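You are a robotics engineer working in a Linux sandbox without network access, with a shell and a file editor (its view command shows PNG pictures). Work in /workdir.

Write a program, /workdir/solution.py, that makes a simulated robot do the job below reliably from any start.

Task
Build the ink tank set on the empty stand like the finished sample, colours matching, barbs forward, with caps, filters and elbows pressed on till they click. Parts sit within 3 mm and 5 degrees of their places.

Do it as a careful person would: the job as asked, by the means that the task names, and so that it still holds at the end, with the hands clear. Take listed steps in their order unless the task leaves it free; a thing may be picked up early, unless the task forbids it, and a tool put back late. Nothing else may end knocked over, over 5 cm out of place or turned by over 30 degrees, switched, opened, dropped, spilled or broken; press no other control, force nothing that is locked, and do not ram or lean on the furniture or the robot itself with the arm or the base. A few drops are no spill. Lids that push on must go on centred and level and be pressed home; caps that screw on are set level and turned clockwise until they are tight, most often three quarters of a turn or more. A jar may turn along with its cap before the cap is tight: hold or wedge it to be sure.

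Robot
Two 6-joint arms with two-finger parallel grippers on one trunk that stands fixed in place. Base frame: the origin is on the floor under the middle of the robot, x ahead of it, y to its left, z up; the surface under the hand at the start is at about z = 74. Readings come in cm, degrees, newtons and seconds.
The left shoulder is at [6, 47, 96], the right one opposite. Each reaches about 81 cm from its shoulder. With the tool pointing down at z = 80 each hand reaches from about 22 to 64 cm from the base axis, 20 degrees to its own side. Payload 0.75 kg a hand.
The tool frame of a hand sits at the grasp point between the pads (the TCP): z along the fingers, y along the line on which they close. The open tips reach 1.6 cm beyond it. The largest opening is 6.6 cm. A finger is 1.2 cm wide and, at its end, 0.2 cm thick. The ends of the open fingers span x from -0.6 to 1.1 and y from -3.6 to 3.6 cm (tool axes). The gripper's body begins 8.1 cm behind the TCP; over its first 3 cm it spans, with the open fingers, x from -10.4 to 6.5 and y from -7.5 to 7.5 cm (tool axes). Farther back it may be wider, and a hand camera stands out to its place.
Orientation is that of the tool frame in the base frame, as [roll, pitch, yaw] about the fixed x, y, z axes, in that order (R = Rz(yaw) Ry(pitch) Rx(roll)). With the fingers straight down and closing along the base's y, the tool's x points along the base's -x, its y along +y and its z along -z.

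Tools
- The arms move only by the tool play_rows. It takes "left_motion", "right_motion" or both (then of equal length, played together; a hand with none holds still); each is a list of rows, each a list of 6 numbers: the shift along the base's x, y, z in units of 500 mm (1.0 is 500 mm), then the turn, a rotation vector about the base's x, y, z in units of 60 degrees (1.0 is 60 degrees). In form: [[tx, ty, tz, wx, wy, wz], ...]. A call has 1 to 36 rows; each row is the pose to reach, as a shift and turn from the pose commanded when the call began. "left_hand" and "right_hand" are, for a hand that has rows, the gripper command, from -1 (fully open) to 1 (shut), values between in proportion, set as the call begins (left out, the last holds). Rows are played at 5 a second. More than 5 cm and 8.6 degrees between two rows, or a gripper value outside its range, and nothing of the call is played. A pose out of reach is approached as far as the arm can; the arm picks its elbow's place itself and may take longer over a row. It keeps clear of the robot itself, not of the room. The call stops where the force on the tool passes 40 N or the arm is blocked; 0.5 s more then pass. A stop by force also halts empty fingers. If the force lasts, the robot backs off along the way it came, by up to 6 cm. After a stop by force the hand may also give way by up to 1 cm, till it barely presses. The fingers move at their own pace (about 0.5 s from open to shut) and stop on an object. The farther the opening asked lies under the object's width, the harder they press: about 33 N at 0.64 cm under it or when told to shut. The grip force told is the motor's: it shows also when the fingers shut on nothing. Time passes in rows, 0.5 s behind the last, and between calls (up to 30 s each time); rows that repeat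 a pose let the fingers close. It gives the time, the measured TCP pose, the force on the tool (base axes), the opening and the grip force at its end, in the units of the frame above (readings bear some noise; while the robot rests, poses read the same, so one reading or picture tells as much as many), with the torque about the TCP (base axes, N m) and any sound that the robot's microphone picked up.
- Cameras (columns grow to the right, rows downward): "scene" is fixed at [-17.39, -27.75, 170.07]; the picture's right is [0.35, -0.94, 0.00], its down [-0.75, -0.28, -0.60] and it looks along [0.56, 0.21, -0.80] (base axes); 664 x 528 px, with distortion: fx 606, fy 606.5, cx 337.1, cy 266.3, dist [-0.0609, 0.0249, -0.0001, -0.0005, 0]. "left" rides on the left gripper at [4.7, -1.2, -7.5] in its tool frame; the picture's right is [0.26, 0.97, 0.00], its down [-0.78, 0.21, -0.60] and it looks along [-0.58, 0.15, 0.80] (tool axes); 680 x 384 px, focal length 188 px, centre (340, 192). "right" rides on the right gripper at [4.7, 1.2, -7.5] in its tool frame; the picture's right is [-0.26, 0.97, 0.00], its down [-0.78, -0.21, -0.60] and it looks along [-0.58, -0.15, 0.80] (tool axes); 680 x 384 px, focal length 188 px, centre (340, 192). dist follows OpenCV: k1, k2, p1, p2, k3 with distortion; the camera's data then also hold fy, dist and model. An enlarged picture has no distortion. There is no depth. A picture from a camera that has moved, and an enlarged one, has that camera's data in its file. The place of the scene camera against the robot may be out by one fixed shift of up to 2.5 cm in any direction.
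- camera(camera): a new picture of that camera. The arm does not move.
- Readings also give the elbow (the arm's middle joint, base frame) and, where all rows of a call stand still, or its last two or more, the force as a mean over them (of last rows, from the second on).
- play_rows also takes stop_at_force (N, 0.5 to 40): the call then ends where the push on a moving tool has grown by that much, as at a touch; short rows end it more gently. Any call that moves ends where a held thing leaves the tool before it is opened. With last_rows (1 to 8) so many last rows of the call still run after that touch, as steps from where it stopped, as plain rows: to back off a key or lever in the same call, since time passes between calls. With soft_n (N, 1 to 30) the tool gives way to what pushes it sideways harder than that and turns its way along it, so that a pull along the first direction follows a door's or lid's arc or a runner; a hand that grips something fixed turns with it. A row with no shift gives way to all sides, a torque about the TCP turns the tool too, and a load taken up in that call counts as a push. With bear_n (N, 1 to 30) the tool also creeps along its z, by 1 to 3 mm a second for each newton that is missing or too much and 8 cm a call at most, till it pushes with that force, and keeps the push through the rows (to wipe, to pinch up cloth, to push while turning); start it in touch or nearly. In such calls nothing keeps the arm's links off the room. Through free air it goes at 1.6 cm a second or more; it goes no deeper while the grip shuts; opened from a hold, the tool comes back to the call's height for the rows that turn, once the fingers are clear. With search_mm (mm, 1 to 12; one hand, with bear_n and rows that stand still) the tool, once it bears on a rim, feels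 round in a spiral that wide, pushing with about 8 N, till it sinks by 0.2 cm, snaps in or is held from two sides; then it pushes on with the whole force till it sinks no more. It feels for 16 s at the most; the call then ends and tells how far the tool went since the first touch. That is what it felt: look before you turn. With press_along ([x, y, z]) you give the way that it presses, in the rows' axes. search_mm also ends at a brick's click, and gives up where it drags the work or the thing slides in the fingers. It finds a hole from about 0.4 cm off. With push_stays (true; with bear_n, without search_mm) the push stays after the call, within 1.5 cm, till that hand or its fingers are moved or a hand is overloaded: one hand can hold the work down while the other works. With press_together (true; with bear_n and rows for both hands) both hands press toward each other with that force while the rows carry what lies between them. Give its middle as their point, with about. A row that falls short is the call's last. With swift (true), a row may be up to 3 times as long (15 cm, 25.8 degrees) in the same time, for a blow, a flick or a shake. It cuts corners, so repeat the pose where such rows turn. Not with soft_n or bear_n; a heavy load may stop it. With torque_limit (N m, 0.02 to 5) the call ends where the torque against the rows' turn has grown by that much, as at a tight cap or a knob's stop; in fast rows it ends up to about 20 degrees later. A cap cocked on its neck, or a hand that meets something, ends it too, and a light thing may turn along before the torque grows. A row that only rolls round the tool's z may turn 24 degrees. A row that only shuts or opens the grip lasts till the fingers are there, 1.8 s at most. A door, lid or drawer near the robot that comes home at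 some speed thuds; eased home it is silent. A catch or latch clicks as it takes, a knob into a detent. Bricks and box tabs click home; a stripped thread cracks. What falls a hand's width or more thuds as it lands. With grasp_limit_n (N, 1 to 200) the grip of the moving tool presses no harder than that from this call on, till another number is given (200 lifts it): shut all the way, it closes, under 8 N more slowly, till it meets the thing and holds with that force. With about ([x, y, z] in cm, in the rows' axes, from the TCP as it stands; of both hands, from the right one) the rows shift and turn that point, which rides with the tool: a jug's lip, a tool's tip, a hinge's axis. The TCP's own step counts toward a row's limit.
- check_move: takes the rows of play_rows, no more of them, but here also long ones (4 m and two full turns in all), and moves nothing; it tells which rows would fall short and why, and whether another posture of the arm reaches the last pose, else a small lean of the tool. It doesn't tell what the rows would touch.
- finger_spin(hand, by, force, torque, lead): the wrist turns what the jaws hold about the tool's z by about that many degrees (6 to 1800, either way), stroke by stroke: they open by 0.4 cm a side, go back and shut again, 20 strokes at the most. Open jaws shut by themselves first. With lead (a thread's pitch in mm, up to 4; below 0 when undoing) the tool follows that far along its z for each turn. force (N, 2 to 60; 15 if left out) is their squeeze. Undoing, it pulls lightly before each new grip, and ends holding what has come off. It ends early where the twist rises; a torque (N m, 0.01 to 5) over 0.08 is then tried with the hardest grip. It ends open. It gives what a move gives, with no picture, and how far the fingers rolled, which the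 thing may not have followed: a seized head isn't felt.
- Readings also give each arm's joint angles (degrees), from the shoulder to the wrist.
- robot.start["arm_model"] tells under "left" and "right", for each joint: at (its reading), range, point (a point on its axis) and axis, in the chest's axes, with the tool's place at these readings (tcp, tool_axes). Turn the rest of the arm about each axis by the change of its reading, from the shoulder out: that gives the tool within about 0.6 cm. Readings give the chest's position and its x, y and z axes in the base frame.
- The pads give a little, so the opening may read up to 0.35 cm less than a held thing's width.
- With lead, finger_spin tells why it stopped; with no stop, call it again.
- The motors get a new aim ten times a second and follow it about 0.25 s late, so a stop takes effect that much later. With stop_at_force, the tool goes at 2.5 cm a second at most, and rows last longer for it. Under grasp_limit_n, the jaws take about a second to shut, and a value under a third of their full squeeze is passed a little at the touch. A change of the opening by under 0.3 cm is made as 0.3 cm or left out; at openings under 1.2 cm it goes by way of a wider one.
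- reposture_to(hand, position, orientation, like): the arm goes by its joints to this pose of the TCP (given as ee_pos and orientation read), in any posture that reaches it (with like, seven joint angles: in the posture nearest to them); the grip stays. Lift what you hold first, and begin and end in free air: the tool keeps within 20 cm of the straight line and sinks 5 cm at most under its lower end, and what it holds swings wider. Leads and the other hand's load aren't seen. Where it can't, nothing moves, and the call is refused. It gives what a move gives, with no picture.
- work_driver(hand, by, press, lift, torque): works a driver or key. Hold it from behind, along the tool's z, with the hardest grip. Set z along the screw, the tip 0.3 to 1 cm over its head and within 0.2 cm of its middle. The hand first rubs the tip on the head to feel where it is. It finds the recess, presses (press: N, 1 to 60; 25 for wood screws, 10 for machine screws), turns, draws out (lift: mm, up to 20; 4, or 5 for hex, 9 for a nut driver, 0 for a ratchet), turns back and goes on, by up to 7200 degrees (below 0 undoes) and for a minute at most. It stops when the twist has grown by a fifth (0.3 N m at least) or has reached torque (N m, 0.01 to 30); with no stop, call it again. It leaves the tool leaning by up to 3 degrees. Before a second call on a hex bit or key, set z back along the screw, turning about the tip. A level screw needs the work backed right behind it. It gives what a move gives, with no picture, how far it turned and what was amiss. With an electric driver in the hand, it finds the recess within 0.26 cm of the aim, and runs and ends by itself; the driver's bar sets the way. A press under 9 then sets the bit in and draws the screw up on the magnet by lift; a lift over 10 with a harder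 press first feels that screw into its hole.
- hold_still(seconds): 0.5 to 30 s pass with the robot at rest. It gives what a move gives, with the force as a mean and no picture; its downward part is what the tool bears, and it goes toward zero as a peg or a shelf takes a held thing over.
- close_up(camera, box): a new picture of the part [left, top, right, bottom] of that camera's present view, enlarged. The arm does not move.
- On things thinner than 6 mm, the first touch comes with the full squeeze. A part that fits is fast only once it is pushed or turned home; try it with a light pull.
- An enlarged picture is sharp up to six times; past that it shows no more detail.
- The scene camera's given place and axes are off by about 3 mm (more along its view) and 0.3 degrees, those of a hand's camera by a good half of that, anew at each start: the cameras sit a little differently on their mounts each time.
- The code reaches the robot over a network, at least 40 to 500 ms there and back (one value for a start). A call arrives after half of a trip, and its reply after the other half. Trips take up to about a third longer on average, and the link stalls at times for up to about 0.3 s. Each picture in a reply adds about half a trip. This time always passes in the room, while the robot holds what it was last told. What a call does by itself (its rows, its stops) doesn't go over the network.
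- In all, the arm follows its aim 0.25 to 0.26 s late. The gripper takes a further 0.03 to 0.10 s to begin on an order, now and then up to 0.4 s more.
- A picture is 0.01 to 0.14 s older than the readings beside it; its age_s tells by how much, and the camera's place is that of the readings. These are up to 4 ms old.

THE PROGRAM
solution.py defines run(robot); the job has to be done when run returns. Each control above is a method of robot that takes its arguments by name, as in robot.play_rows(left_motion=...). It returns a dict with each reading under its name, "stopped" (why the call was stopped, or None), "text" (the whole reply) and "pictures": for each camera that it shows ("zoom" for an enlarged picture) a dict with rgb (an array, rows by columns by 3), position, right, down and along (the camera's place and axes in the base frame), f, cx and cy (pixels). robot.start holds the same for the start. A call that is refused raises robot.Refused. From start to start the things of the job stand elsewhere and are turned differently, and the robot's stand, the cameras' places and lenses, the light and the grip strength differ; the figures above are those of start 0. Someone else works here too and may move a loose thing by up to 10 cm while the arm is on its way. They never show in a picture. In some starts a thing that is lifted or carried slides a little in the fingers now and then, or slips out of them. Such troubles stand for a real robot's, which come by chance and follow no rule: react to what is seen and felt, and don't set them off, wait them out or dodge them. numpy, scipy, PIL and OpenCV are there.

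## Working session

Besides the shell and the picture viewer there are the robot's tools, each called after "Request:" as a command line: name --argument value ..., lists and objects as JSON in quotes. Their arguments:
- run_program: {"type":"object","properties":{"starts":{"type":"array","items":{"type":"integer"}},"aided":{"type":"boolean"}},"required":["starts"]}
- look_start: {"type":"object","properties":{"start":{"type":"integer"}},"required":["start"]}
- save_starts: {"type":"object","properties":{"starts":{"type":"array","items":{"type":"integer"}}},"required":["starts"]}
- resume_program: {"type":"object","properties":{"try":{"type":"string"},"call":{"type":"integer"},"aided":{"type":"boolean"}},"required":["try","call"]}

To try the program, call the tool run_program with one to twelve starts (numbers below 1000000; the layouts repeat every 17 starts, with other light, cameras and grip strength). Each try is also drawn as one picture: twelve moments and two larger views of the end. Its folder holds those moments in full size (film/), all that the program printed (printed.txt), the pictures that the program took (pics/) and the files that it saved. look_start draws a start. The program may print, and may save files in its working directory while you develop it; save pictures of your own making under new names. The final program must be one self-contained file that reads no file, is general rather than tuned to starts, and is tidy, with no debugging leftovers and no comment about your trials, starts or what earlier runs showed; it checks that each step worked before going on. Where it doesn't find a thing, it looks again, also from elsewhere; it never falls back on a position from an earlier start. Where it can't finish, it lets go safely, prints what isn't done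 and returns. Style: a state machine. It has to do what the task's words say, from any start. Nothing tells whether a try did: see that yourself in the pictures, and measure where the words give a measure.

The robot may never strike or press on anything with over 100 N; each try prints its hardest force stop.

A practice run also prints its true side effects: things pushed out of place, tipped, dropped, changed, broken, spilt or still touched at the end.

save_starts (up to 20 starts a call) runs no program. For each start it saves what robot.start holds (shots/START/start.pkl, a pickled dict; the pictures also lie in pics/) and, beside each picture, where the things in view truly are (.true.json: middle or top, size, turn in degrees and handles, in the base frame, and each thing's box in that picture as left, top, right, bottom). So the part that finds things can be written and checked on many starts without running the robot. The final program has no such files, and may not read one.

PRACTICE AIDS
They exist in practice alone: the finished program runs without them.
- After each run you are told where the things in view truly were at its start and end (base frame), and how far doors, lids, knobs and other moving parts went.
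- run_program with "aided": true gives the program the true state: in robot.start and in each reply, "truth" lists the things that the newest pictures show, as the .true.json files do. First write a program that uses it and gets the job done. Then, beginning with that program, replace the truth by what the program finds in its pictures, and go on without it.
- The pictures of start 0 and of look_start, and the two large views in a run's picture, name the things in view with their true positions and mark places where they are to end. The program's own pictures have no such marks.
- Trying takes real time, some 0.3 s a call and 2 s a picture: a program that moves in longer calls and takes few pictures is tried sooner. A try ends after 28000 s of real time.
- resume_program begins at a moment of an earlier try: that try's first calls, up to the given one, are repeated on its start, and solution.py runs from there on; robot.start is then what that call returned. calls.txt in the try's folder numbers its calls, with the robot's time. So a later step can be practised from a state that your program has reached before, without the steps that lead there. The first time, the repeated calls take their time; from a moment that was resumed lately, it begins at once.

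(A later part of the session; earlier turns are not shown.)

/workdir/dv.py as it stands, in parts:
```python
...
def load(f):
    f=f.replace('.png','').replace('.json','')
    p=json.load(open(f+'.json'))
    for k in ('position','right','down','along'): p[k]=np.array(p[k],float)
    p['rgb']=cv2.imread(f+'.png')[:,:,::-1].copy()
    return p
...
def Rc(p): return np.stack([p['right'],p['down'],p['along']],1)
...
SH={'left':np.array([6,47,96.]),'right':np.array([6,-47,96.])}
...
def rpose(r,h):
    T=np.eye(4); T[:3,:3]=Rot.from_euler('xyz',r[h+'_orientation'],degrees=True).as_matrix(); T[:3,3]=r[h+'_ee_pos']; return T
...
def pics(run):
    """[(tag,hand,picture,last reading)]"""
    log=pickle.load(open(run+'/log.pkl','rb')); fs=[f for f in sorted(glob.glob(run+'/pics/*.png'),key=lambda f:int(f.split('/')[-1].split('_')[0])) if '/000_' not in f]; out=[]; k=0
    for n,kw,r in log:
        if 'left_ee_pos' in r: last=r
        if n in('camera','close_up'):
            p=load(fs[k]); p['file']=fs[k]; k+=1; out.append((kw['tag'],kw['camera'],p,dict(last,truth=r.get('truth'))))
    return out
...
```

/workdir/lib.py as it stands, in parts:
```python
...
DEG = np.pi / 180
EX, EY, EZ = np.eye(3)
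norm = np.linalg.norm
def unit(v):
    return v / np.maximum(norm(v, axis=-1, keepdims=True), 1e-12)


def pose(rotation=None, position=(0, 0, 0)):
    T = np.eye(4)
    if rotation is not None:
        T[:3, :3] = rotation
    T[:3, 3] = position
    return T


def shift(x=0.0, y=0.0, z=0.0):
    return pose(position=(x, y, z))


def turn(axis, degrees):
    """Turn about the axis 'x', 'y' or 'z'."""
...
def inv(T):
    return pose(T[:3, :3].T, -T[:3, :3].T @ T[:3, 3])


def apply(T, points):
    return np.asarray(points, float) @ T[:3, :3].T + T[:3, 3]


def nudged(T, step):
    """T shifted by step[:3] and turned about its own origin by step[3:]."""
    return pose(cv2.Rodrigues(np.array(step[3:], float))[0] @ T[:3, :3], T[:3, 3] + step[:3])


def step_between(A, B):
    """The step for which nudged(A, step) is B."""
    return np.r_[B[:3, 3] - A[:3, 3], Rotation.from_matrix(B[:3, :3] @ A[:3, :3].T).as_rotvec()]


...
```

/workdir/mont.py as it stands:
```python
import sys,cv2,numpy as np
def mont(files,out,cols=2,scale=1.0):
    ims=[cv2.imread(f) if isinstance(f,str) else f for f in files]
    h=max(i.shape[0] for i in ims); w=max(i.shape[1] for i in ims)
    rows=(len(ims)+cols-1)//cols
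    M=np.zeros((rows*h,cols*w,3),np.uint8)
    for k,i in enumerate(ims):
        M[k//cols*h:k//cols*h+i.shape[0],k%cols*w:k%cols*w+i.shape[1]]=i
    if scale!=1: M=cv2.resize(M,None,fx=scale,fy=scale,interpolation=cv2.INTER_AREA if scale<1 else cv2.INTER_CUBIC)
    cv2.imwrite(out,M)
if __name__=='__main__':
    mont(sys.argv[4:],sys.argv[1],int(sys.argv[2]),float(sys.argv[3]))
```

View /workdir/tmp/m1.png

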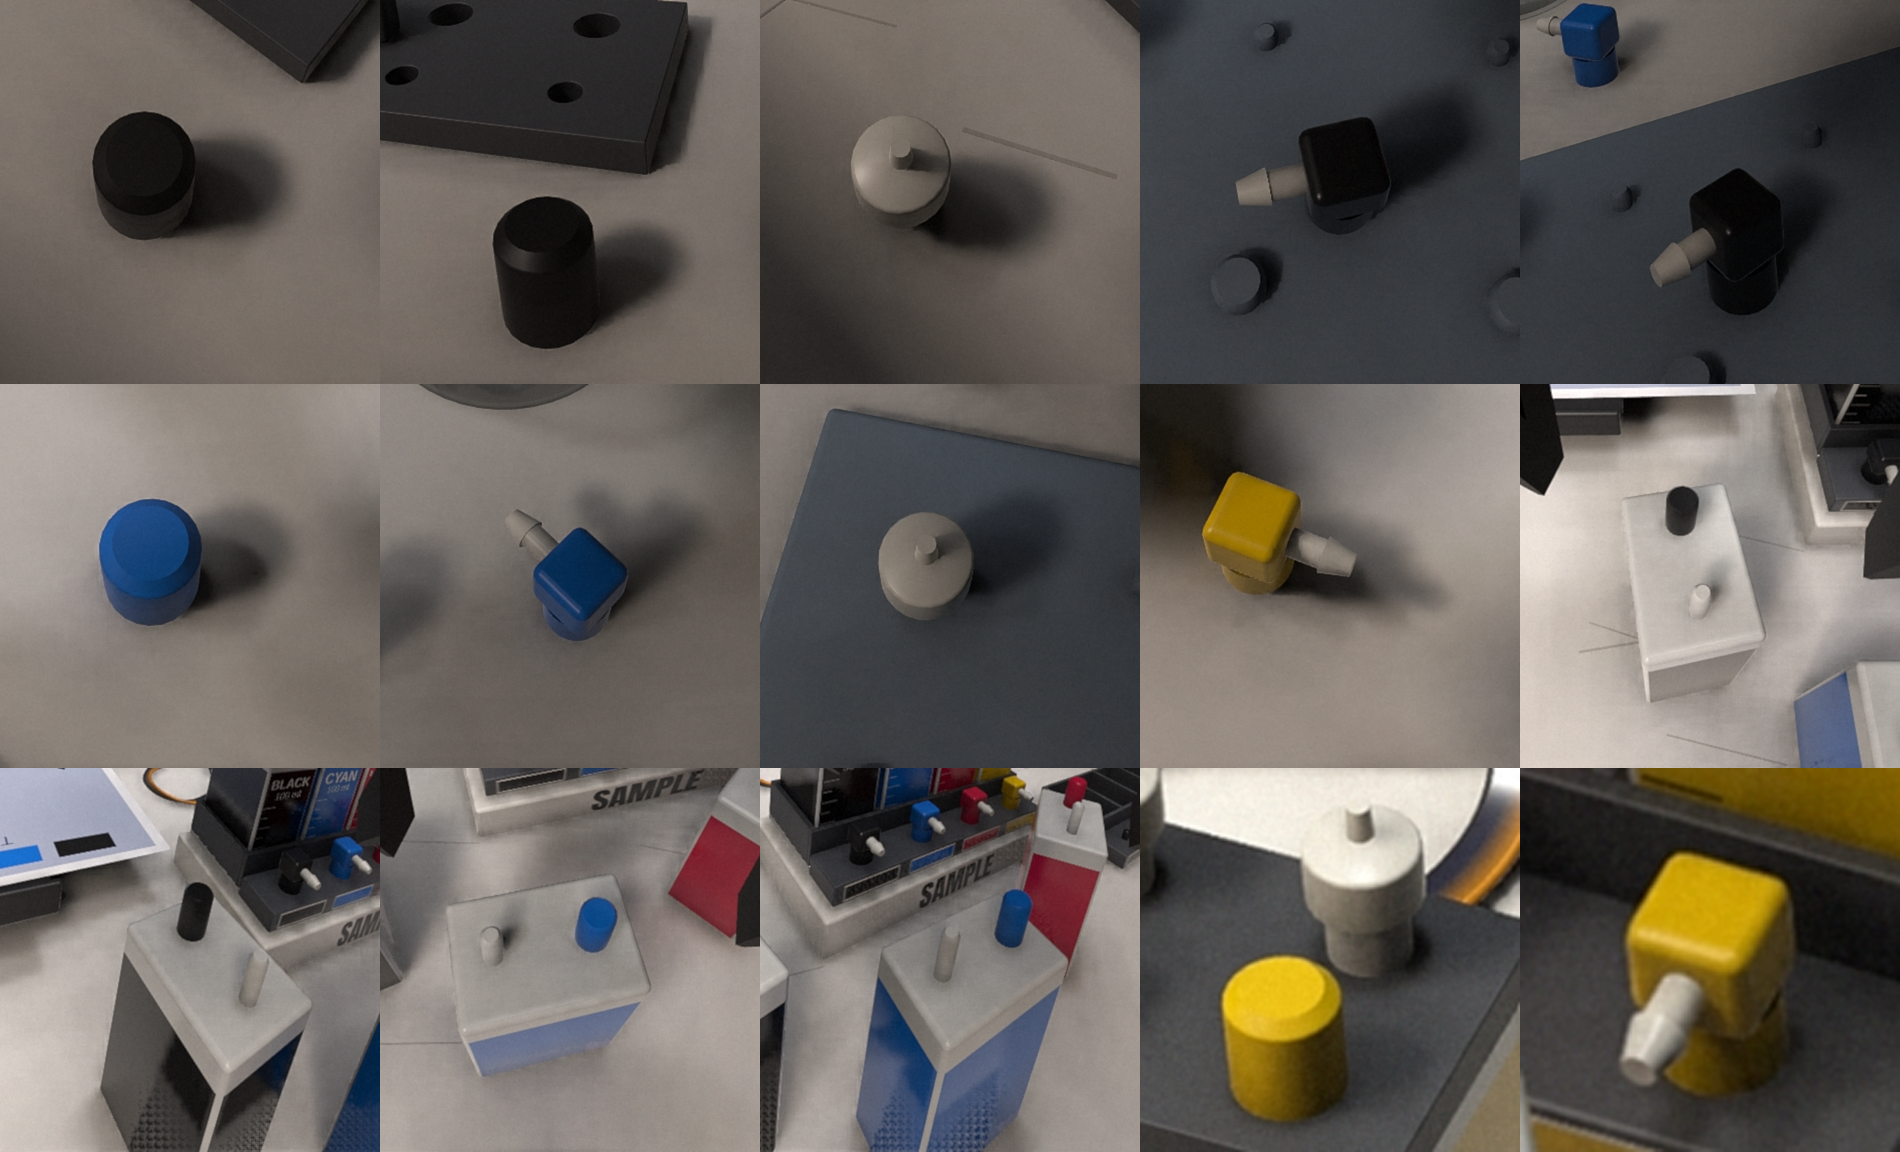

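```bash
cd /workdir
cat > src/c_shape.py <<'E'
# ----------------------------------------------------------------------------
# Shapes: points on the edges that a camera can see, and convex solids.
# ----------------------------------------------------------------------------

def corners(low, high):
    return np.array(list(itertools.product(*zip(low, high))), float)


class Shape:
    def __init__(self, spacing=0.25):
        self.spacing = spacing
        self.sharp = np.zeros((0, 6))    # point, direction
        self.curved = np.zeros((0, 12))  # axis point, axis, radius, slope, side, outward
        self.solids = []                 # planes (normal, offset) of each convex solid
        self.vertices = np.zeros((0, 3))

    def _along(self, length):
        count = max(1, int(length / self.spacing + 0.537))
        return ((np.arange(count) + 0.5) / count)[:, None]

    def solid(self, points):
        planes = np.unique(np.round(ConvexHull(points).equations, 5), axis=0)
        self.solids.append(planes)
        self.vertices = np.vstack([self.vertices, points])
        self.low, self.high = self.vertices.min(0), self.vertices.max(0)
        self.middle = (self.low + self.high) / 2
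        self.radius = norm(self.vertices - self.middle, axis=1).max()
        return self

    def block(self, low, high):
        return self.solid(corners(low, high))

    def line(self, a, b):
        a, b = np.array(a, float), np.array(b, float)
        points = a + self._along(norm(b - a)) * (b - a)
        self.sharp = np.vstack([self.sharp, np.c_[points, np.tile(unit(b - a), (len(points), 1))]])

    def frame(self, low, high):
        """The edges of a box, or of a rectangle if the box is flat."""
        for a, b in itertools.combinations(np.unique(corners(low, high), axis=0), 2):
            if np.count_nonzero(a != b) == 1:
                self.line(a, b)

    def ring(self, T, radius, height):
        angle = 2 * np.pi * self._along(max(2 * np.pi * radius, 14 * self.spacing))
        c, s = np.cos(angle), np.sin(angle)
        points = apply(T, np.c_[radius * c, radius * s, height + 0 * c])
        self.sharp = np.vstack([self.sharp, np.c_[points, np.c_[-s, c, 0 * c] @ T[:3, :3].T]])

    def flanks(self, a, b, ra, rb, outward=(0, 0, 0)):
        """The two outlines of a cone; with outward, only those on that quarter of it."""
        for t, side in itertools.product(self._along(norm(b - a))[:, 0], (-1, 1)):
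            row = np.r_[a + t * (b - a), unit(b - a), ra + t * (rb - ra), (rb - ra) / norm(b - a), side, outward]
            self.curved = np.vstack([self.curved, row])

    def turned(self, T, profile):
        """A round body about the z axis of T, from its (radius, height) profile."""
        angle = np.arange(16) * np.pi / 8
        circle = np.c_[np.cos(angle), np.sin(angle), 0 * angle]
        for radius, height in profile:
            self.ring(T, radius, height)
        for (ra, ha), (rb, hb) in zip(profile, profile[1:]):
            self.flanks(apply(T, ha * EZ), apply(T, hb * EZ), ra, rb)
        return self.solid(np.vstack([apply(T, r * circle + h * EZ) for r, h in profile]))

    def rounded_box(self, low, high, radius):
        inner = corners(np.add(low, radius), np.subtract(high, radius))
        sides = np.sign(inner - inner.mean(0))
        for i, j in itertools.combinations(range(8), 2):
            if np.count_nonzero(sides[i] != sides[j]) == 1:
                self.flanks(inner[i], inner[j], radius, radius, unit(sides[i] + sides[j]))
        return self.solid(np.vstack([inner + radius * sides * axis for axis in np.eye(3)]))

    def include(self, other, T):
        """Add another shape at pose T."""
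        for name in ("sharp", "curved"):
            rows = getattr(other, name).copy()
            rows[:, :3] = apply(T, rows[:, :3])
            for k in range(3, rows.shape[1], 6):
                rows[:, k:k + 3] = rows[:, k:k + 3] @ T[:3, :3].T
            setattr(self, name, np.vstack([getattr(self, name), rows]))
        self.solid(apply(T, other.vertices))
        self.solids[-1:] = [planes @ inv(T) for planes in other.solids]
        return self

    def hides(self, points, eye, grow=-0.004):
        """Which of the points cannot be seen from eye."""
        hidden = np.zeros(len(points), bool)
        for planes in self.solids:
            at_point = points @ planes[:, :3].T + planes[:, 3] - grow
            rate = planes[:, :3] @ eye + planes[:, 3] - grow - at_point
            cross = -at_point / np.where(rate == 0, 1e-12, rate)
            enter = np.where(rate < 0, cross, 0).max(1, initial=0)
            leave = np.where(rate >= 0, cross, 1).min(1, initial=1)
            hidden |= enter < leave
        return hidden

    def distance(self, points):
        """A lower bound of each point's distance; negative inside."""
        return np.min([(points @ planes[:, :3].T + planes[:, 3]).max(1) for planes in self.solids], axis=0)

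    def outline(self, eye):
        """Points and directions of all edges as seen from eye, and which of them show."""
        centre, axis, outward = self.curved[:, :3], self.curved[:, 3:6], self.curved[:, 9:]
        radius, slope, side = (self.curved[:, k:k + 1] for k in (6, 7, 8))
        height = ((eye - centre) * axis).sum(1, keepdims=True)
        across = eye - centre - height * axis
        cosine = (radius + slope * height) / np.maximum(norm(across, axis=1, keepdims=True), 1e-9)
        sine = side * np.sqrt(np.maximum(1 - cosine ** 2, 0))
        normal = cosine * unit(across) + sine * np.cross(axis, unit(across))
        real = (abs(cosine[:, 0]) < 0.97) & (((normal * outward).sum(1) > 0.707) | ~outward.any(1))
        points = np.vstack([self.sharp[:, :3], centre + radius * normal])
        directions = np.vstack([self.sharp[:, 3:], unit(axis + slope * normal)])
        shows = np.r_[np.ones(len(self.sharp), bool), real]
        shows[shows] = ~self.hides(points[shows], eye)
        return points, directions, shows


E
cat > src/d_models.py <<'E'
# ----------------------------------------------------------------------------
# The things of the job. Each has its origin under its middle (the stand: under
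# the middle of its row of pockets), z up, and its front toward -x.
# ----------------------------------------------------------------------------

COLOURS = ("black", "blue", "red", "yellow")
SLOT_Y = dict(zip(COLOURS, (6.0, 2.0, -2.0, -6.0)))


def stand_shape(W=8.15, D=2.9, F=5.65, L=1.4, H=2.9, px=2.68, py=1.88, floor=0.3, pegx=4.5, pr=0.25, ph=0.75, lw=1.55, l0=0.25, l1=1.15):
    s = Shape(0.25)
    s.block((-F, -W, 0), (-D, W, L)).block((-D, -W, 0), (D, W, floor))
    s.block((-D, -W, 0), (-px, W, H)).block((px, -W, 0), (D, W, H))
    walls = [-W] + [y + d for y in sorted(SLOT_Y.values()) for d in (-py, py)] + [W]
    for a, b in zip(walls[::2], walls[1::2]):
        s.block((-D, a, 0), (D, b, H))
    section = [(-F, 0), (-F, L), (-D, L), (-D, H), (D, H), (D, 0)]
    for (x, z), (x2, z2) in zip(section, section[1:] + section[:1]):
        s.line((x, -W, z), (x, W, z))
        for y in (-W, W):
            s.line((x, y, z), (x2, y, z2))
    for y in SLOT_Y.values():
        s.frame((-px, y - py, floor), (px, y + py, H))
        s.frame((-F, y - lw, l0), (-F, y + lw, l1))
        s.include(Shape(0.12).turned(shift(-pegx, y), [(pr, L), (pr, L + ph)]), pose())
    return s


def tank_shape(X=2.6, Y=1.8, H=8.4, r=0.2, nx=1.3, vx=1.3, nr=0.45, vr=0.25, top=9.6, vtop=9.6, i0=0.1, i1=7.3, ix=2.5, iy=1.7):
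    s = Shape(0.25).rounded_box((-X, -Y, 0), (X, Y, H), r)
    for side in (-1, 1):
        s.frame((-ix, side * Y, i0), (ix, side * Y, i1))
        s.frame((side * X, -iy, i0), (side * X, iy, i1))
    s.include(Shape(0.1).turned(shift(-nx), [(nr, H), (nr, top)]), pose())
    return s.include(Shape(0.1).turned(shift(vx), [(vr, H), (vr, vtop)]), pose())


def plate_shape(X=2.8, Y=8.05, H=0.9, nx=1.3, vx=1.3, nr=0.6, vr=0.4, hx=0.35, hy=1.2, top=2.3, r=0.2):
    s = Shape(0.25).block((-X, -Y, 0), (X, Y, H))
    s.frame((-X, -Y, 0), (X, Y, H))
    for y in SLOT_Y.values():
        s.ring(shift(-nx, y), nr, H)
        s.ring(shift(vx, y), vr, H)
    return s.include(Shape(0.12).rounded_box((-hx, -hy, H - r), (hx, hy, top), r), pose())


def cap_shape(R=0.8, h=1.5, r=0.6, H=1.7):
    return Shape(0.08).turned(pose(), [(R, 0), (R, h), (r, H)])


def filter_shape(r0=0.6, h0=1.1, R=0.85, h1=1.9, r2=0.78, h2=2.0, h3=2.1, nr=0.19, H=2.6):
    s = Shape(0.08).turned(pose(), [(r0, 0), (r0, h0)])
    s.turned(pose(), [(R, h0), (R, h1), (r2, h2)])
    return s.turned(pose(), [(nr, h3), (nr, H)])


def elbow_shape(R=0.65, h=0.9, c=0.6, c0=0.85, H=2.0, r=0.15, bz=1.45, br=0.22, b1=1.25, b2=1.75, r1=0.27, r2=0.17):
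    s = Shape(0.08).turned(pose(), [(R, 0), (R, h)])
    s.rounded_box((-c, -c, c0), (c, c, H), r)
    barb = shift(z=bz) @ turn("y", -90)
    return s.turned(barb, [(br, c), (br, b1)]).turned(barb, [(r1, b1), (r2, b2)])


E
cat > src/e_view.py <<'E'
# ----------------------------------------------------------------------------
# Pictures, and fitting a shape's edges to them. Poses are in the camera frame.
# ----------------------------------------------------------------------------

BINS = 8


class View:
    """A picture with its lens. axes turns the picture's own frame into the camera's."""

    def __init__(self, rgb, f, centre, axes=np.eye(3)):
        self.rgb = np.asarray(rgb, np.float32)
        self.f, self.centre, self.axes = f, np.array(centre, float), axes
        self.size = np.array(self.rgb.shape[1::-1])
        self._maps = None

    def pixels(self, points):
        local = points @ self.axes
        return local[..., :2] / np.maximum(local[..., 2:], 1e-3) * self.f + self.centre

    def rays(self, pixels):
        flat = (np.asarray(pixels, float) - self.centre) / self.f
        return unit(np.concatenate([flat, np.ones_like(flat[..., :1])], -1)) @ self.axes.T

    def contains(self, pixels, border=2):
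        return ((pixels > border) & (pixels < self.size - 1 - border)).all(-1)

    def colours(self, pixels):
        grid = np.asarray(pixels, np.float32).reshape(len(pixels), -1, 2)
        values = cv2.remap(self.rgb, grid, None, cv2.INTER_LINEAR, borderMode=cv2.BORDER_REPLICATE)
        return values.reshape(*np.shape(pixels)[:-1], 3)

    def aimed(self, point, per_cm, half):
        """A square picture that looks straight at point and shows half cm around it."""
        f, size = per_cm * norm(point), int(2 * half * per_cm) | 1
        along = unit(point)
        right = unit(np.cross(EY, along))
        out = View(np.zeros((size, size, 3)), f, (size // 2, size // 2), np.c_[right, np.cross(along, right), along])
        source = self.pixels(out.rays(np.stack(np.meshgrid(np.arange(size), np.arange(size)), -1)))
        shrink = self.f / f / max(along @ self.axes[:, 2], 0.3)
        smooth = cv2.GaussianBlur(self.rgb, (0, 0), 0.42 * shrink) if shrink > 1.3 else self.rgb
        out.rgb = View(smooth, self.f, self.centre).colours(source)
        return out

    def edge_maps(self):
        """For each of BINS directions, how clearly (0 to 1) an edge runs that way near each pixel."""
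        if self._maps is None:
            smooth = cv2.GaussianBlur(self.rgb, (0, 0), 0.7)
            gx, gy = cv2.Sobel(smooth, -1, 1, 0) / 8, cv2.Sobel(smooth, -1, 0, 1) / 8
            xx, yy, xy = (gx * gx).mean(2), (gy * gy).mean(2), (gx * gy).mean(2)
            strength = np.sqrt(xx + yy)
            crest = strength - cv2.morphologyEx(strength, cv2.MORPH_OPEN, np.ones((7, 7)))
            clear = crest ** 2 / (crest ** 2 + (1.0 + 0.012 * smooth.mean(2)) ** 2)
            clear *= np.minimum(strength / (cv2.dilate(strength, None) + 1e-6) + 0.15, 1) ** 3
            angle = 0.5 * np.arctan2(2 * xy, xx - yy)
            maps = [clear * np.cos(angle - np.float32(k * np.pi / BINS)) ** 8 for k in range(BINS)]
            self._maps = [cv2.GaussianBlur(cv2.dilate(m, None), (0, 0), 0.7) for m in maps]
        return self._maps


def edges_in_sight(shape, T, screens=()):
    """Edge points and directions of a shape at T that no screen (shape, pose, margin) hides."""
    points, directions, shows = shape.outline(inv(T)[:3, 3])
    points, directions = apply(T, points[shows]), directions[shows] @ T[:3, :3].T
    keep = unscreened(points, screens) & (points[:, 2] > 0.5)
    return points[keep], directions[keep]


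def unscreened(points, screens):
    keep = np.ones(len(points), bool)
    for shape, T, margin in screens:
        middle, back = apply(T, shape.middle), inv(T)
        near = keep & (norm(np.cross(unit(points), middle), axis=1) < shape.radius + 2 * margin)
        if near.any():
            keep[near] = ~shape.hides(apply(back, points[near]), back[:3, 3], margin)
    return keep


def across(view, points, directions):
    """Pixels of edge points, unit normals of the edges there, and pixels per cm along them."""
    pixels = view.pixels(points)
    run = (view.pixels(points + 0.01 * directions) - pixels) / 0.01
    return pixels, unit(run[:, ::-1] * (1, -1)), norm(run, axis=1)


def slide(view, shape, T, reach, screens=()):
    """Slide the shape's outline up to reach pixels over an aimed view: best score and pose."""
    points, directions = edges_in_sight(shape, T, screens)
    stride = 1 + len(points) // 260
    pixels, normals, _ = across(view, points[::stride], directions[::stride])
    keep = view.contains(pixels, reach + 1)
    if keep.sum() < 20:
        return 0.0, T
    maps = view.edge_maps()
    bins = np.round(np.arctan2(normals[:, 1], normals[:, 0]) / np.pi * BINS).astype(int) % BINS
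    total = np.zeros((2 * reach + 1, 2 * reach + 1), np.float32)
    for (u, v), k in zip(np.round(pixels[keep]).astype(int), bins[keep]):
        total += maps[k][v - reach:v + reach + 1, u - reach:u + reach + 1]
    _, best, _, place = cv2.minMaxLoc(total)
    swing = np.cross(view.rays(view.centre), view.rays(view.centre + place - reach))
    return best / len(pixels), nudged(pose(), np.r_[0, 0, 0, swing]) @ T


def edge_candidates(view, pixels, normals, reach, most=4):
    """Along each normal: offsets in pixels of the strongest edges, and their clearness (0 to 1)."""
    steps = np.arange(-reach - 3, reach + 4)
    line = pixels[:, None] + steps[:, None] * normals[:, None]
    side = (normals[:, ::-1] * (1, -1))[:, None]
    profile = sum(view.colours(line + k * side) for k in (-2, -1, 0, 1, 2)) / 5
    slope = (2 * (profile[:, 3:-1] - profile[:, 1:-3]) + 0.5 * (profile[:, 4:] - profile[:, :-4])) / 6
    strength = np.sqrt((slope ** 2).mean(2))
    before, here, after = strength[:, :-2], strength[:, 1:-1], strength[:, 2:]
    peak = (here > before) & (here >= after) & view.contains(line[:, 3:-3])
    offset = steps[3:-3] + 0.5 * (after - before) / np.maximum(2 * here - before - after, 1e-6) * peak
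    crest = (strength - cv2.morphologyEx(strength, cv2.MORPH_OPEN, np.ones((1, 9))))[:, 1:-1] * peak
    clear = crest ** 2 / (crest ** 2 + (0.8 + 0.01 * profile[:, 3:-3].mean(2)) ** 2)
    best = np.argsort(-crest, axis=1)[:, :most]
    return tuple(np.take_along_axis(a, best, 1) for a in (offset, clear, crest))


def pixel_rates(view, points, normals, origin):
    """How far each edge point moves along its normal for a step of the shape's pose."""
    local = points @ view.axes
    lean = (normals * local[:, :2]).sum(1) / local[:, 2]
    rate = (np.c_[normals, -lean] * view.f / local[:, 2:]) @ view.axes.T
    return np.c_[rate, np.cross(points - origin, rate)]


class Fit:
    """Pose T of a shape whose edges best match the views, given a prior pose and covariance.

    score is the share of the edge points in sight that found an edge, count their number,
    and information what the pictures alone tell about a step of T.
    """

    def __init__(self, views, shape, start, prior, covariance, screens=(), slack=0.15):
        self.T, self.score, self.count, self.information = start, 0.0, 0, np.zeros((6, 6))
        firmness = np.linalg.inv(covariance)
        for share in (1.0, 0.5, 0.2, 0.0):
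            points, directions = edges_in_sight(shape, self.T, screens)
            found = [self._match(view, points, directions, share * slack) for view in views]
            found = [f for f in found if f]
            if not found:
                self.score = 0.0
                return
            rates, offsets, clear, crest, spread = (np.concatenate(a) for a in zip(*found))
            appeal = clear * np.sqrt(crest / (crest.max(1, keepdims=True) + 1e-6))
            pull, step = step_between(self.T, prior), np.zeros(6)
            for narrowing in (1.0, 1.0, 0.8, 0.65, 0.5, 0.5):
                sigma = np.maximum(spread * narrowing, 0.7)[:, None]
                miss = offsets - (rates @ step)[:, None]
                vote = appeal * np.exp(-0.5 * (miss / sigma) ** 2)
                vote *= 0.15 / sigma ** 2 / (vote.sum(1, keepdims=True) + 0.25)
                self.information = rates.T @ (rates * vote.sum(1, keepdims=True))
                weight = firmness * (0.7 / sigma.mean())
                step = np.linalg.solve(self.information + weight, rates.T @ (vote * offsets).sum(1) + weight @ pull)
            self.T = nudged(self.T, step)
            self.count = len(rates)
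            self.score = (np.sqrt(clear) * np.exp(-0.5 * (miss / 1.3) ** 2)).max(1).mean()
        away = step_between(prior, self.T)
        self.surprise = np.sqrt(away @ firmness @ away)

    def _match(self, view, points, directions, slack):
        pixels, normals, run = across(view, points, directions)
        per_cm = view.f / (points @ view.axes[:, 2])
        keep = view.contains(pixels, 4) & (run > 0.25 * per_cm)
        if keep.sum() < 12:
            return None
        spread = np.maximum(slack * per_cm[keep], 1.2)
        reach = int(min(2.2 * np.median(spread), 40)) + 3
        return (pixel_rates(view, points[keep], normals[keep], self.T[:3, 3]),
                *edge_candidates(view, pixels[keep], normals[keep], reach), spread)


E
cat >> dv.py <<'E'
def campose(p):
    T=np.eye(4); U,_,V=np.linalg.svd(Rc(p)); T[:3,:3]=U@V; T[:3,3]=p['position']; return T
def mkview(p):
    import lib; return lib.View(p['rgb'],p['f'],(p['cx']-0.5,p['cy']-0.5))
def draw(view,items,screens=(),scale=1,text='',gain=1.0):
    import lib
    im=np.clip(255*(view.rgb[:,:,::-1]/255)**0.7*gain,0,255).astype(np.uint8).copy()
    if scale!=1: im=cv2.resize(im,None,fx=scale,fy=scale,interpolation=cv2.INTER_CUBIC)
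    for k,(sh,T) in enumerate(items):
        P,_=lib.edges_in_sight(sh,T,screens)
        for u,v in (view.pixels(P)+.5)*scale-.5:
            u=int(round(u));v=int(round(v))
            if 0<=u<im.shape[1] and 0<=v<im.shape[0]: im[v,u]=[(0,255,0),(255,0,255),(0,255,255)][k%3]
    cv2.putText(im,text,(4,16),0,0.55,(0,255,255),1,cv2.LINE_AA)
    return im
E
cat src/[a-e]_*.py > lib.py; python3 - <<'E'
from dv import *; from lib import *
L=pics('runs/005_start15')
for i in (25,27,28): print(L[i][3]['right_finger_gap'],{k:v for k,v in L[i][2].items() if k in('f','cx','cy')}, inv(rpose(L[i][3],'right'))@campose(L[i][2]))
print(inv(rpose(L[48][3],'left'))@campose(L[48][2]))
ims=[draw(mkview(L[i][2]),[],gain=1.6) for i in (25,28,26,29)]
mont(ims,'tmp/m1.png',2,1)
E
```

```text
1.3 {'f': 1181.0, 'cx': 336.9, 'cy': 289.6} [[-0.258 -0.775 -0.577  4.728]
 [ 0.966 -0.207 -0.153  1.227]
 [-0.001 -0.597  0.802 -7.596]
 [ 0.     0.     0.     1.   ]]
4.0 {'f': 1075.2, 'cx': 331.4, 'cy': 298.0} [[-0.256 -0.776 -0.576  4.717]
 [ 0.967 -0.206 -0.153  1.227]
 [-0.    -0.596  0.803 -7.585]
 [ 0.     0.     0.     1.   ]]
6.6 {'f': 873.8, 'cx': 326.0, 'cy': 292.1} [[-0.257 -0.775 -0.577  4.74 ]
 [ 0.966 -0.206 -0.154  1.2  ]
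 [-0.    -0.597  0.802 -7.574]
 [ 0.     0.     0.     1.   ]]
[[ 0.256 -0.775 -0.578  4.705]
 [ 0.967  0.205  0.152 -1.316]
 [ 0.    -0.597  0.802 -7.426]
 [ 0.     0.     0.     1.   ]]
```

View /workdir/tmp/m1.png

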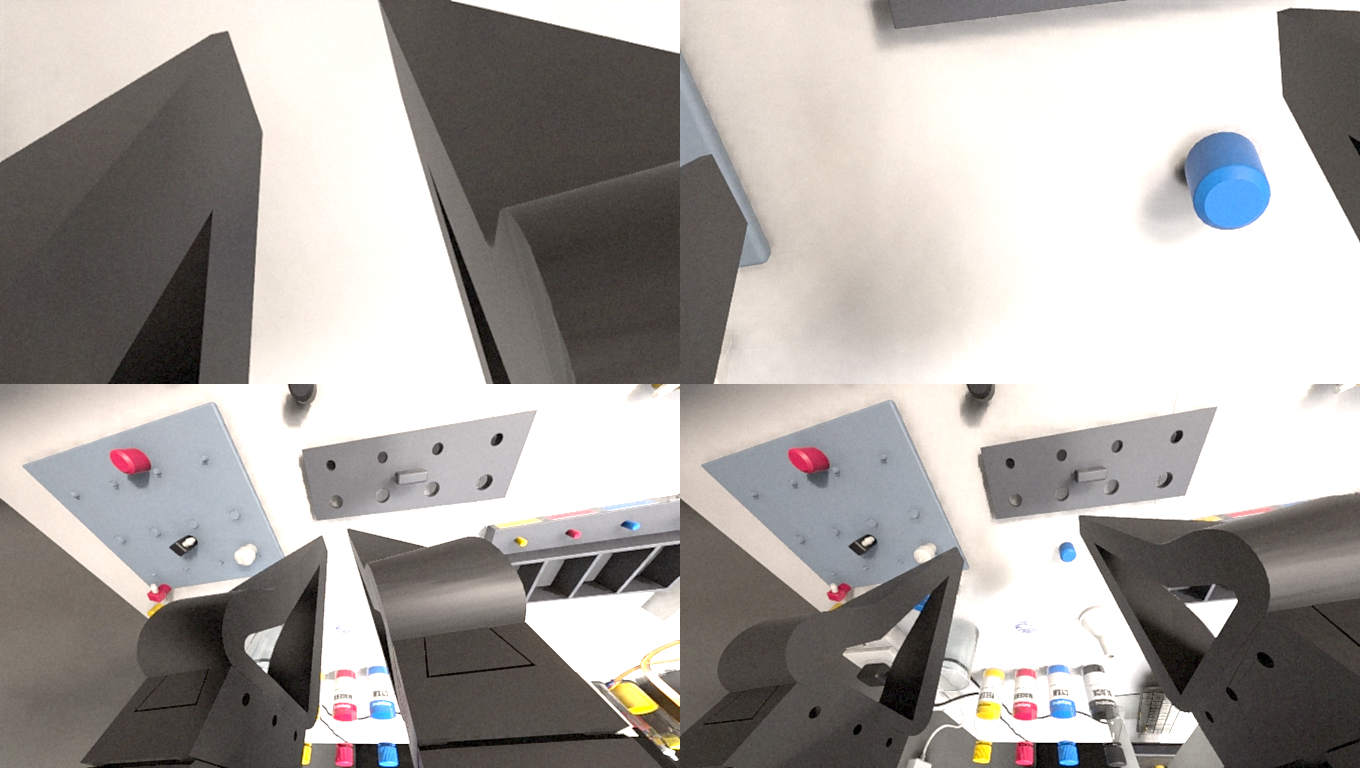

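```bash
cd /workdir; python3 - <<'E'
from dv import *; from lib import *
L=pics('runs/005_start15')
M=inv(rpose(L[25][3],'right'))@campose(L[25][2])
def R(i,u,v): return M[:3,:3]@mkview(L[i][2]).rays([u,v])
def on(i,u,v,ax,val):
    r=R(i,u,v); return M[:3,3]+r*(val-M[ax,3])/r[ax]
for n,i,u,v,y in [('tip+',25,228,32,-.65),('tip-',25,262,132,-.65),('edge-',25,248,383,-.65),('hole',25,212,210,-.65),('tip+',28,32,154,-3.3),('tip-',28,67,223,-3.3),('tip+',28,597,12,3.3),('tip-',28,603,96,3.3),('edge-',28,679,244,3.3),('edge+',25,130,170,-.65),('edge-',25,474,383,.65),('base-',29,238,345,-3.3),('base-',29,500,322,3.3)]: print(n,on(i,u,v,1,y))
print('outer tip',on(25,211,35,2,1.6),on(28,614,8,2,1.6))
def tri(O):
    A=np.zeros((3,3));b=np.zeros(3)
    for i,u,v,s in O:
        r=R(i,u,v)*[1,s,1];o=M[:3,3]*[1,s,1]-[0,L[i][3]['right_finger_gap']/2,0];m=np.eye(3)-np.outer(r,r);A+=m;b+=m@o
    return np.linalg.solve(A,b)
print('tip+',tri([(25,228,32,-1),(28,32,154,-1),(28,597,12,1)]),'tip-',tri([(25,262,132,-1),(28,67,223,-1),(28,603,96,1)]))
print('base',tri([(29,238,345,-1),(29,500,322,1),(26,317,343,-1)]))
print('screw',tri([(29,134,328,-1),(29,585,276,1),(26,245,315,-1)]))
print('knuckle',tri([(29,135,245,-1),(29,540,152,1),(26,245,212,-1),(26,372,180,1)]))
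print('knuckle outer',tri([(26,170,217,-1),(26,480,153,1),(29,65,255,-1)]))
print('notch',tri([(29,165,235,-1),(29,485,160,1),(25,495,245,1)]))
# outer front edge as intersection of two planes
n1=np.cross(R(25,211,35),R(25,0,160))*[1,-1,1]; n2=np.cross(R(25,420,0),R(25,679,54)); d=np.cross(n1,n2); print('outer edge dir',d/-d[2])
n1=np.cross(R(25,228,32),R(25,130,170))*[1,-1,1]; n2=np.cross(R(29,400,133),R(29,485,160)); d=np.cross(n1,n2); print('inner+ edge dir',d/-d[2])
n1=np.cross(R(25,262,132),R(25,248,383))*[1,-1,1]; n2=np.cross(R(28,603,96),R(28,679,244)); d=np.cross(n1,n2); print('inner- edge dir',d/-d[2])
E
```

```text
tip+ [ 1.066 -0.65   1.29 ]
tip- [ 0.13  -0.65   1.271]
edge- [-0.069 -0.65  -1.744]
hole [ 0.857 -0.65  -1.042]
tip+ [ 0.987 -3.3    1.52 ]
tip- [ 0.023 -3.3    1.496]
tip+ [0.753 3.3   2.064]
tip- [-0.303  3.3    2.111]
edge- [-0.594  3.3   -0.641]
edge+ [ 1.904 -0.65  -2.222]
edge- [-2.004  0.65   0.008]
base- [-1.007 -3.3   -5.913]
base- [-0.509  3.3   -6.08 ]
outer tip [ 0.949 -0.861  1.6  ] [0.94  3.377 1.6  ]
tip+ [ 1.028 -0.06   1.399] tip- [ 0.094 -0.073  1.349]
base [-1.595  0.456 -5.791]
screw [ 1.445  0.68  -6.196]
knuckle [ 2.727  0.632 -4.891]
knuckle outer [ 2.919  2.288 -4.939]
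notch [ 2.401  0.409 -4.418]
outer edge dir [ 0.205  0.467 -1.   ]
inner+ edge dir [ 0.421 -0.221 -1.   ]
inner- edge dir [ 0.621 -0.249 -1.   ]
```

```bash
cd /workdir; cat >> src/d_models.py <<'E'
def finger_shape(x0=0.0, x1=1.0, t=0.2, a0=-0.2, a1=0.2, inner=0.07, outer=0.46, y0=0.0, b1=0.2):
    """The finger on the +y side, in the tool frame, with the gripper shut."""
    s = Shape(0.1)
    tip = np.array([(x0, y0, 1.6), (x1, y0, 1.6), (x1, y0 + t, 1.6), (x0, y0 + t, 1.6)])
    rise = np.array([(a0, inner, -1), (a1, inner, -1), (b1, outer, -1), (a0, outer, -1)])
    for k in range(4):
        s.line(tip[k], tip[k - 1])
        s.line(tip[k], tip[k] + 4.0 * rise[k])
    return s.solid(np.vstack([tip, tip + 7.5 * rise]))


E
cat src/[a-e]_*.py > lib.py
cat > shapecal.py <<'E'
from dv import *; from lib import *
import inspect
def defaults(f): return {k:v.default for k,v in inspect.signature(f).parameters.items() if v.default is not inspect._empty}
def calib(obs,theta,free,iters=5,slack=0.08,sig=0.2,minscore=0.3):
    """obs: dict(T,prior,cov,parts=[(view,builder(theta)->shape,screens)])"""
    theta=dict(theta); th0=np.array([theta[k] for k in free]); n=len(free)
    for it in range(iters):
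        H=np.eye(n)/sig**2; g=(th0-[theta[k] for k in free])/sig**2; back=[]; cache={}; rs=[]
        for o in obs:
            A=np.zeros((6+n,6+n)); b=np.zeros(6+n); T=o['T']; eye=inv(T)[:3,3]; sc=[]
            for view,build,screens in o['parts']:
                if build not in cache: cache[build]=[build(**theta)]+[build(**dict(theta,**{k:theta[k]+1e-5})) for k in free]
                S=cache[build]; P,D,sh=S[0].outline(eye); P=apply(T,P); D=D@T[:3,:3].T
                px,N,run=across(view,P,D); per=view.f/P[:,2]
                k=sh&unscreened(P,screens)&view.contains(px,4)&(run>0.25*per)
                if k.sum()<10: continue
                s=np.maximum(slack*per[k]*0.6**it,0.8)[:,None]
                off,clear,crest=edge_candidates(view,px[k],N[k],int(2.5*np.median(s))+3)
                J=[pixel_rates(view,P[k],N[k],T[:3,3])]
                for S2 in S[1:]:
                    S2.solids=[]; P2=S2.outline(eye)[0]
                    J.append((((view.pixels(apply(T,P2[k]))-px[k])*N[k]).sum(1)/1e-5)[:,None] if len(P2)==len(P) else np.zeros((k.sum(),1)))
                J=np.hstack(J); v=clear*np.sqrt(crest/(crest.max(1,keepdims=True)+1e-6))*np.exp(-.5*(off/s)**2); sc.append(v.max(1)); v*=0.15/s**2/(v.sum(1,keepdims=True)+.25)
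                A+=J.T@(J*v.sum(1,keepdims=True)); b+=J.T@(v*off).sum(1)
            o['score']=np.concatenate(sc).mean() if sc else 0
            F=np.linalg.inv(o['cov']); A[:6,:6]+=F; b[:6]+=F@step_between(T,o['prior'])
            Ai=np.linalg.inv(A[:6,:6]); back.append((Ai,A[:6,6:],b[:6]))
            if o['score']>minscore: H+=A[6:,6:]-A[6:,:6]@Ai@A[:6,6:]; g+=b[6:]-A[6:,:6]@Ai@b[:6]
        d=np.linalg.solve(H,g)
        for k,x in zip(free,d): theta[k]+=x
        for o,(Ai,B,b) in zip(obs,back): o['T']=nudged(o['T'],Ai@(b-B@d))
    print('scores',np.round([o['score'] for o in obs],2))
    print(', '.join(f'{k}={theta[k]:.3f}({e:.3f})' for k,e in zip(free,np.sqrt(np.diag(np.linalg.inv(H))))))
    return theta
def pair(gap):
    def build(**th):
        f=finger_shape(**th); return Shape().include(f,shift(y=gap/2)).include(f,shift(y=-gap/2)@np.diag([1.,-1,1,1]))
    return build
def camcov(T,s,a):
    A=np.eye(6); p=T[:3,3]; A[:3,3:]=-np.array([[0,-p[2],p[1]],[p[2],0,-p[0]],[-p[1],p[0],0]])
    return A@np.diag([s*s]*3+[(a*DEG)**2]*3)@A.T
E
cat > t1.py <<'E'
from shapecal import *
obs=[]
for run in ['runs/005_start15','runs/005_start0']:
    L=pics(run)
    for h in SH:
        S=[(p,r) for t,c,p,r in L if t=='fingers' and c==h and p['f']>200]
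        T=inv(campose(S[0][0]))@rpose(S[0][1],h)
        parts=[(mkview(p),pair(r[h+'_finger_gap']),()) for p,r in S]
        f=Fit([parts[1][0]],parts[1][1](),T,T,camcov(T,.15,.2),slack=0.3)
        obs.append(dict(T=f.T,prior=T,cov=camcov(T,.12,.15),parts=parts))
th=defaults(finger_shape)
for k in range(3): th=calib(obs,th,list(th),8,0.15/(1+k),minscore=0)
for o in obs: print(step_between(inv(o['prior']),inv(o['T']))*[1,1,1,57,57,57])
mont([draw(v,[(b(**th),o['T'])]) for o in obs[:2] for v,b,_ in o['parts']],'tmp/m1.png',3)
E
python3 t1.py
```

```text
scores [0.72 0.63 0.68 0.64]
x0=-0.119(0.057), x1=0.878(0.056), t=0.171(0.008), a0=-0.368(0.006), a1=0.194(0.002), inner=0.104(0.001), outer=0.446(0.008), y0=-0.016(0.002), b1=0.198(0.004)
scores [0.75 0.66 0.72 0.66]
x0=-0.141(0.057), x1=0.858(0.056), t=0.172(0.008), a0=-0.366(0.006), a1=0.194(0.002), inner=0.105(0.001), outer=0.443(0.007), y0=-0.015(0.002), b1=0.199(0.004)
scores [0.75 0.66 0.72 0.67]
x0=-0.145(0.057), x1=0.855(0.056), t=0.171(0.008), a0=-0.365(0.006), a1=0.194(0.002), inner=0.105(0.001), outer=0.443(0.007), y0=-0.015(0.002), b1=0.199(0.004)
[-0.055  0.269 -0.016  0.327 -0.022 -0.102]
[-0.092  0.056 -0.065 -0.121  0.11  -0.191]
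[-0.053  0.058 -0.159  0.193  0.021  0.072]
[ 0.204  0.061 -0.094 -0.026 -0.023 -0.071]
```

View /workdir/tmp/m1.png

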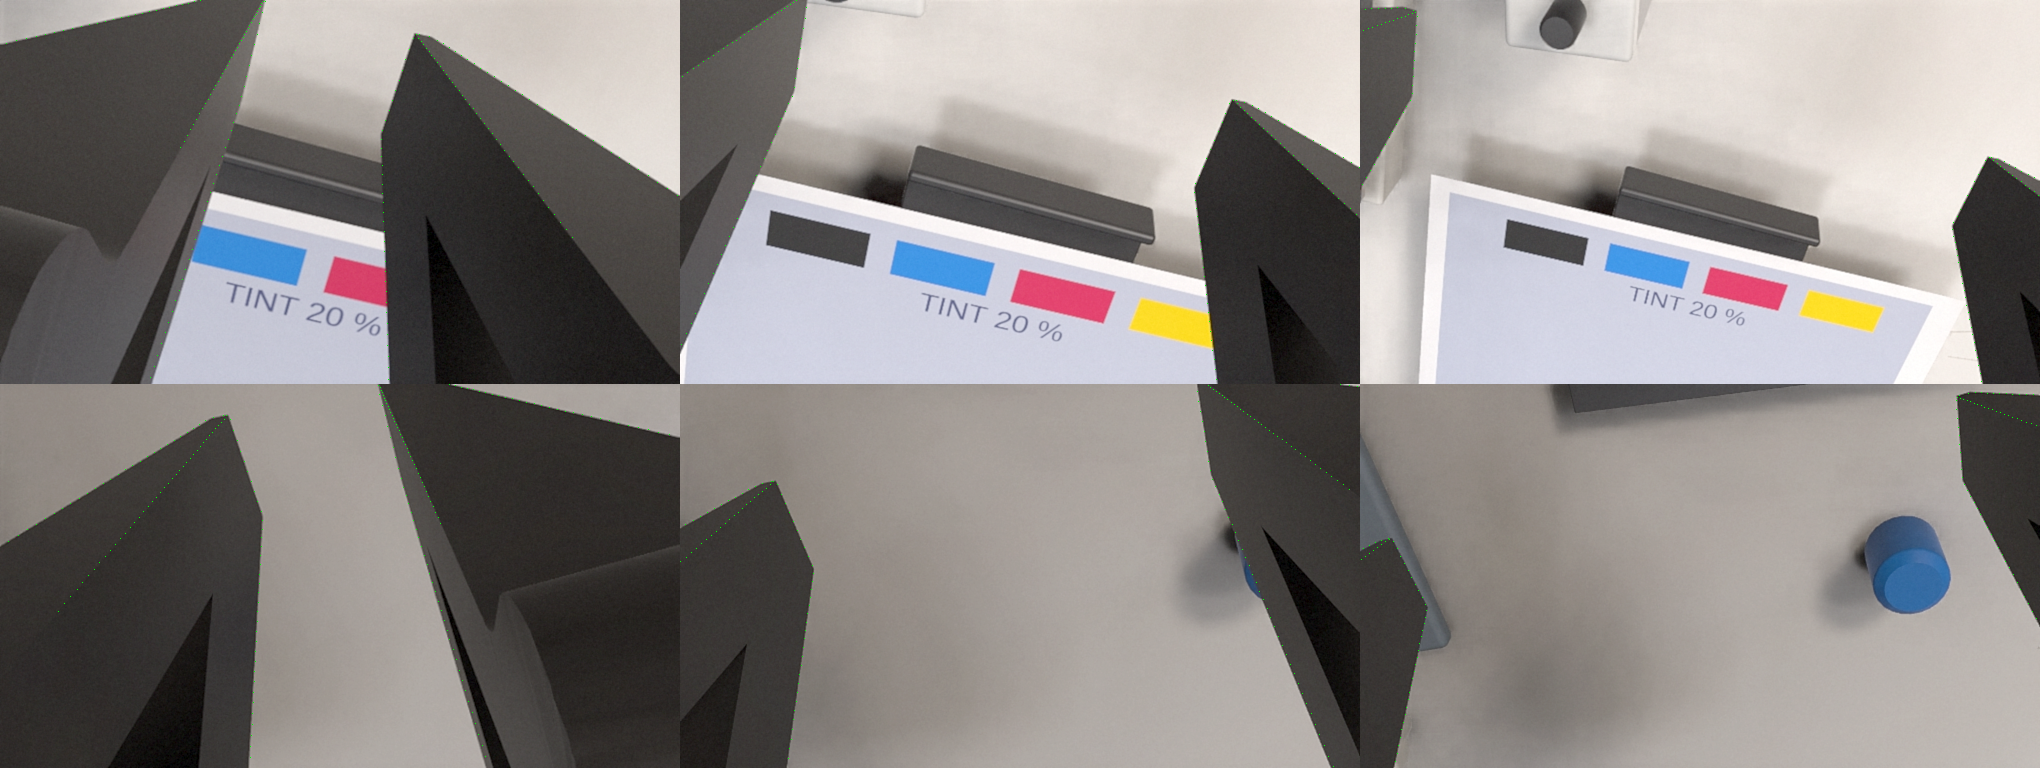

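```bash
cd /workdir; sed -i 's/def finger_shape(.*/def finger_shape(x0=-0.145, x1=0.855, t=0.171, a0=-0.365, a1=0.194, inner=0.105, outer=0.443, y0=-0.015, b1=0.199):/' src/d_models.py; cat src/[a-e]_*.py > lib.py
cat >> shapecal.py <<'E'
def fscreen(p,r,h):
    f=finger_shape(); f.block((-1.8,0.5,-9),(3.0,2.6,-4.2)); g=r[h+'_finger_gap']
    return [(Shape().include(f,shift(y=g/2)).include(f,shift(y=-g/2)@np.diag([1.,-1,1,1])),inv(campose(p))@rpose(r,h),0.2)]
def search(view,sh,T,scr,per,reach,rots=(-4,-2,0,2,4),scales=(0.96,1,1.04),cov=None,slack=0.2,n=3):
    c=apply(T,sh.middle); a=view.aimed(c,per,sh.radius*1.3+reach); res=[]
    for ro in rots:
        for s in scales:
            T1=shift(*(c*(s-1)))@nudged(pose(),np.r_[0,0,0,unit(c)*ro*DEG])@T
            res.append(slide(a,sh,T1,int(reach*per),scr))
    res.sort(key=lambda r:-r[0])
    return max((Fit([view],sh,T1,T,camcov(T,1.5,4) if cov is None else cov,scr,slack) for s,T1 in res[:n]),key=lambda f:f.score)
E
cat > t2.py <<'E'
from shapecal import *
import time
obs=[]; sh=stand_shape()
for run,S in [('runs/005_start15',shift(47.2,-2.7,74)@turn('z',1.5)),('runs/005_start0',shift(56,-1.9,74))]:
    for t,h,p,r in pics(run):
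        if t!='stand': continue
        T=inv(campose(p))@S; v=mkview(p); scr=fscreen(p,r,h); t0=time.time()
        f=search(v,sh,T,scr,8,4)
        obs.append(dict(T=f.T,prior=T,cov=camcov(T,1.5,4),parts=[(v,stand_shape,scr)],h=h,run=run,q=rq(r,h),tool=rpose(r,h),cam=campose(p),r=r))
print(time.time()-t0)
th=defaults(stand_shape)
for k in range(3): th=calib(obs,th,list(th),6,0.1/(1+k),minscore=0.2)
pickle.dump([{k:v for k,v in o.items() if k!='parts'} for o in obs],open('tmp/standobs.pkl','wb'))
mont([draw(v,[(b(**th),o['T'])],s) for o in [obs[i] for i in (0,3,16,20,30,46)] for v,b,s in o['parts']],'tmp/m1.png',3)
E
python3 t2.py
```

```text
0.24369144439697266
scores [0.75 0.78 0.78 0.73 0.74 0.71 0.73 0.73 0.68 0.69 0.73 0.7  0.66 0.75 0.72 0.66 0.75 0.73 0.72 0.68 0.7  0.72 0.74 0.72 0.75 0.78 0.73 0.76 0.78 0.73 0.71 0.63 0.73
 0.75 0.74 0.74 0.75 0.42 0.44 0.65 0.74 0.74 0.65 0.52 0.64 0.7  0.71 0.6  0.47 0.6  0.64 0.56 0.67 0.68 0.64 0.73]
W=8.137(0.003), D=2.945(0.002), F=5.764(0.003), L=1.070(0.005), H=2.516(0.005), px=2.648(0.003), py=1.855(0.001), floor=0.378(0.006), pegx=4.425(0.004), pr=0.244(0.001), ph=0.808(0.006), lw=1.641(0.004), l0=0.092(0.006), l1=0.981(0.006)
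scores [0.78 0.81 0.8  0.75 0.76 0.74 0.75 0.73 0.71 0.72 0.73 0.73 0.69 0.77 0.73 0.72 0.78 0.74 0.73 0.67 0.7  0.74 0.77 0.74 0.78 0.81 0.74 0.79 0.8  0.72 0.71 0.66 0.72
 0.75 0.75 0.75 0.74 0.5  0.72 0.64 0.75 0.76 0.68 0.51 0.64 0.73 0.74 0.65 0.49 0.6  0.65 0.63 0.69 0.69 0.68 0.77]
W=8.137(0.003), D=2.945(0.002), F=5.774(0.003), L=1.015(0.005), H=2.462(0.005), px=2.646(0.003), py=1.855(0.001), floor=0.333(0.006), pegx=4.425(0.004), pr=0.242(0.001), ph=0.816(0.005), lw=1.655(0.003), l0=0.059(0.006), l1=0.952(0.005)
scores [0.78 0.81 0.81 0.75 0.77 0.74 0.75 0.73 0.72 0.73 0.72 0.73 0.69 0.77 0.73 0.73 0.79 0.73 0.73 0.66 0.7  0.75 0.77 0.74 0.79 0.82 0.74 0.8  0.8  0.72 0.7  0.66 0.72
 0.74 0.75 0.75 0.73 0.74 0.74 0.63 0.75 0.76 0.69 0.51 0.64 0.73 0.76 0.66 0.48 0.6  0.64 0.63 0.7  0.69 0.69 0.78]
W=8.137(0.003), D=2.945(0.002), F=5.781(0.003), L=0.982(0.005), H=2.430(0.005), px=2.646(0.003), py=1.855(0.001), floor=0.301(0.006), pegx=4.426(0.004), pr=0.243(0.001), ph=0.816(0.005), lw=1.655(0.003), l0=0.038(0.006), l1=0.931(0.006)
```

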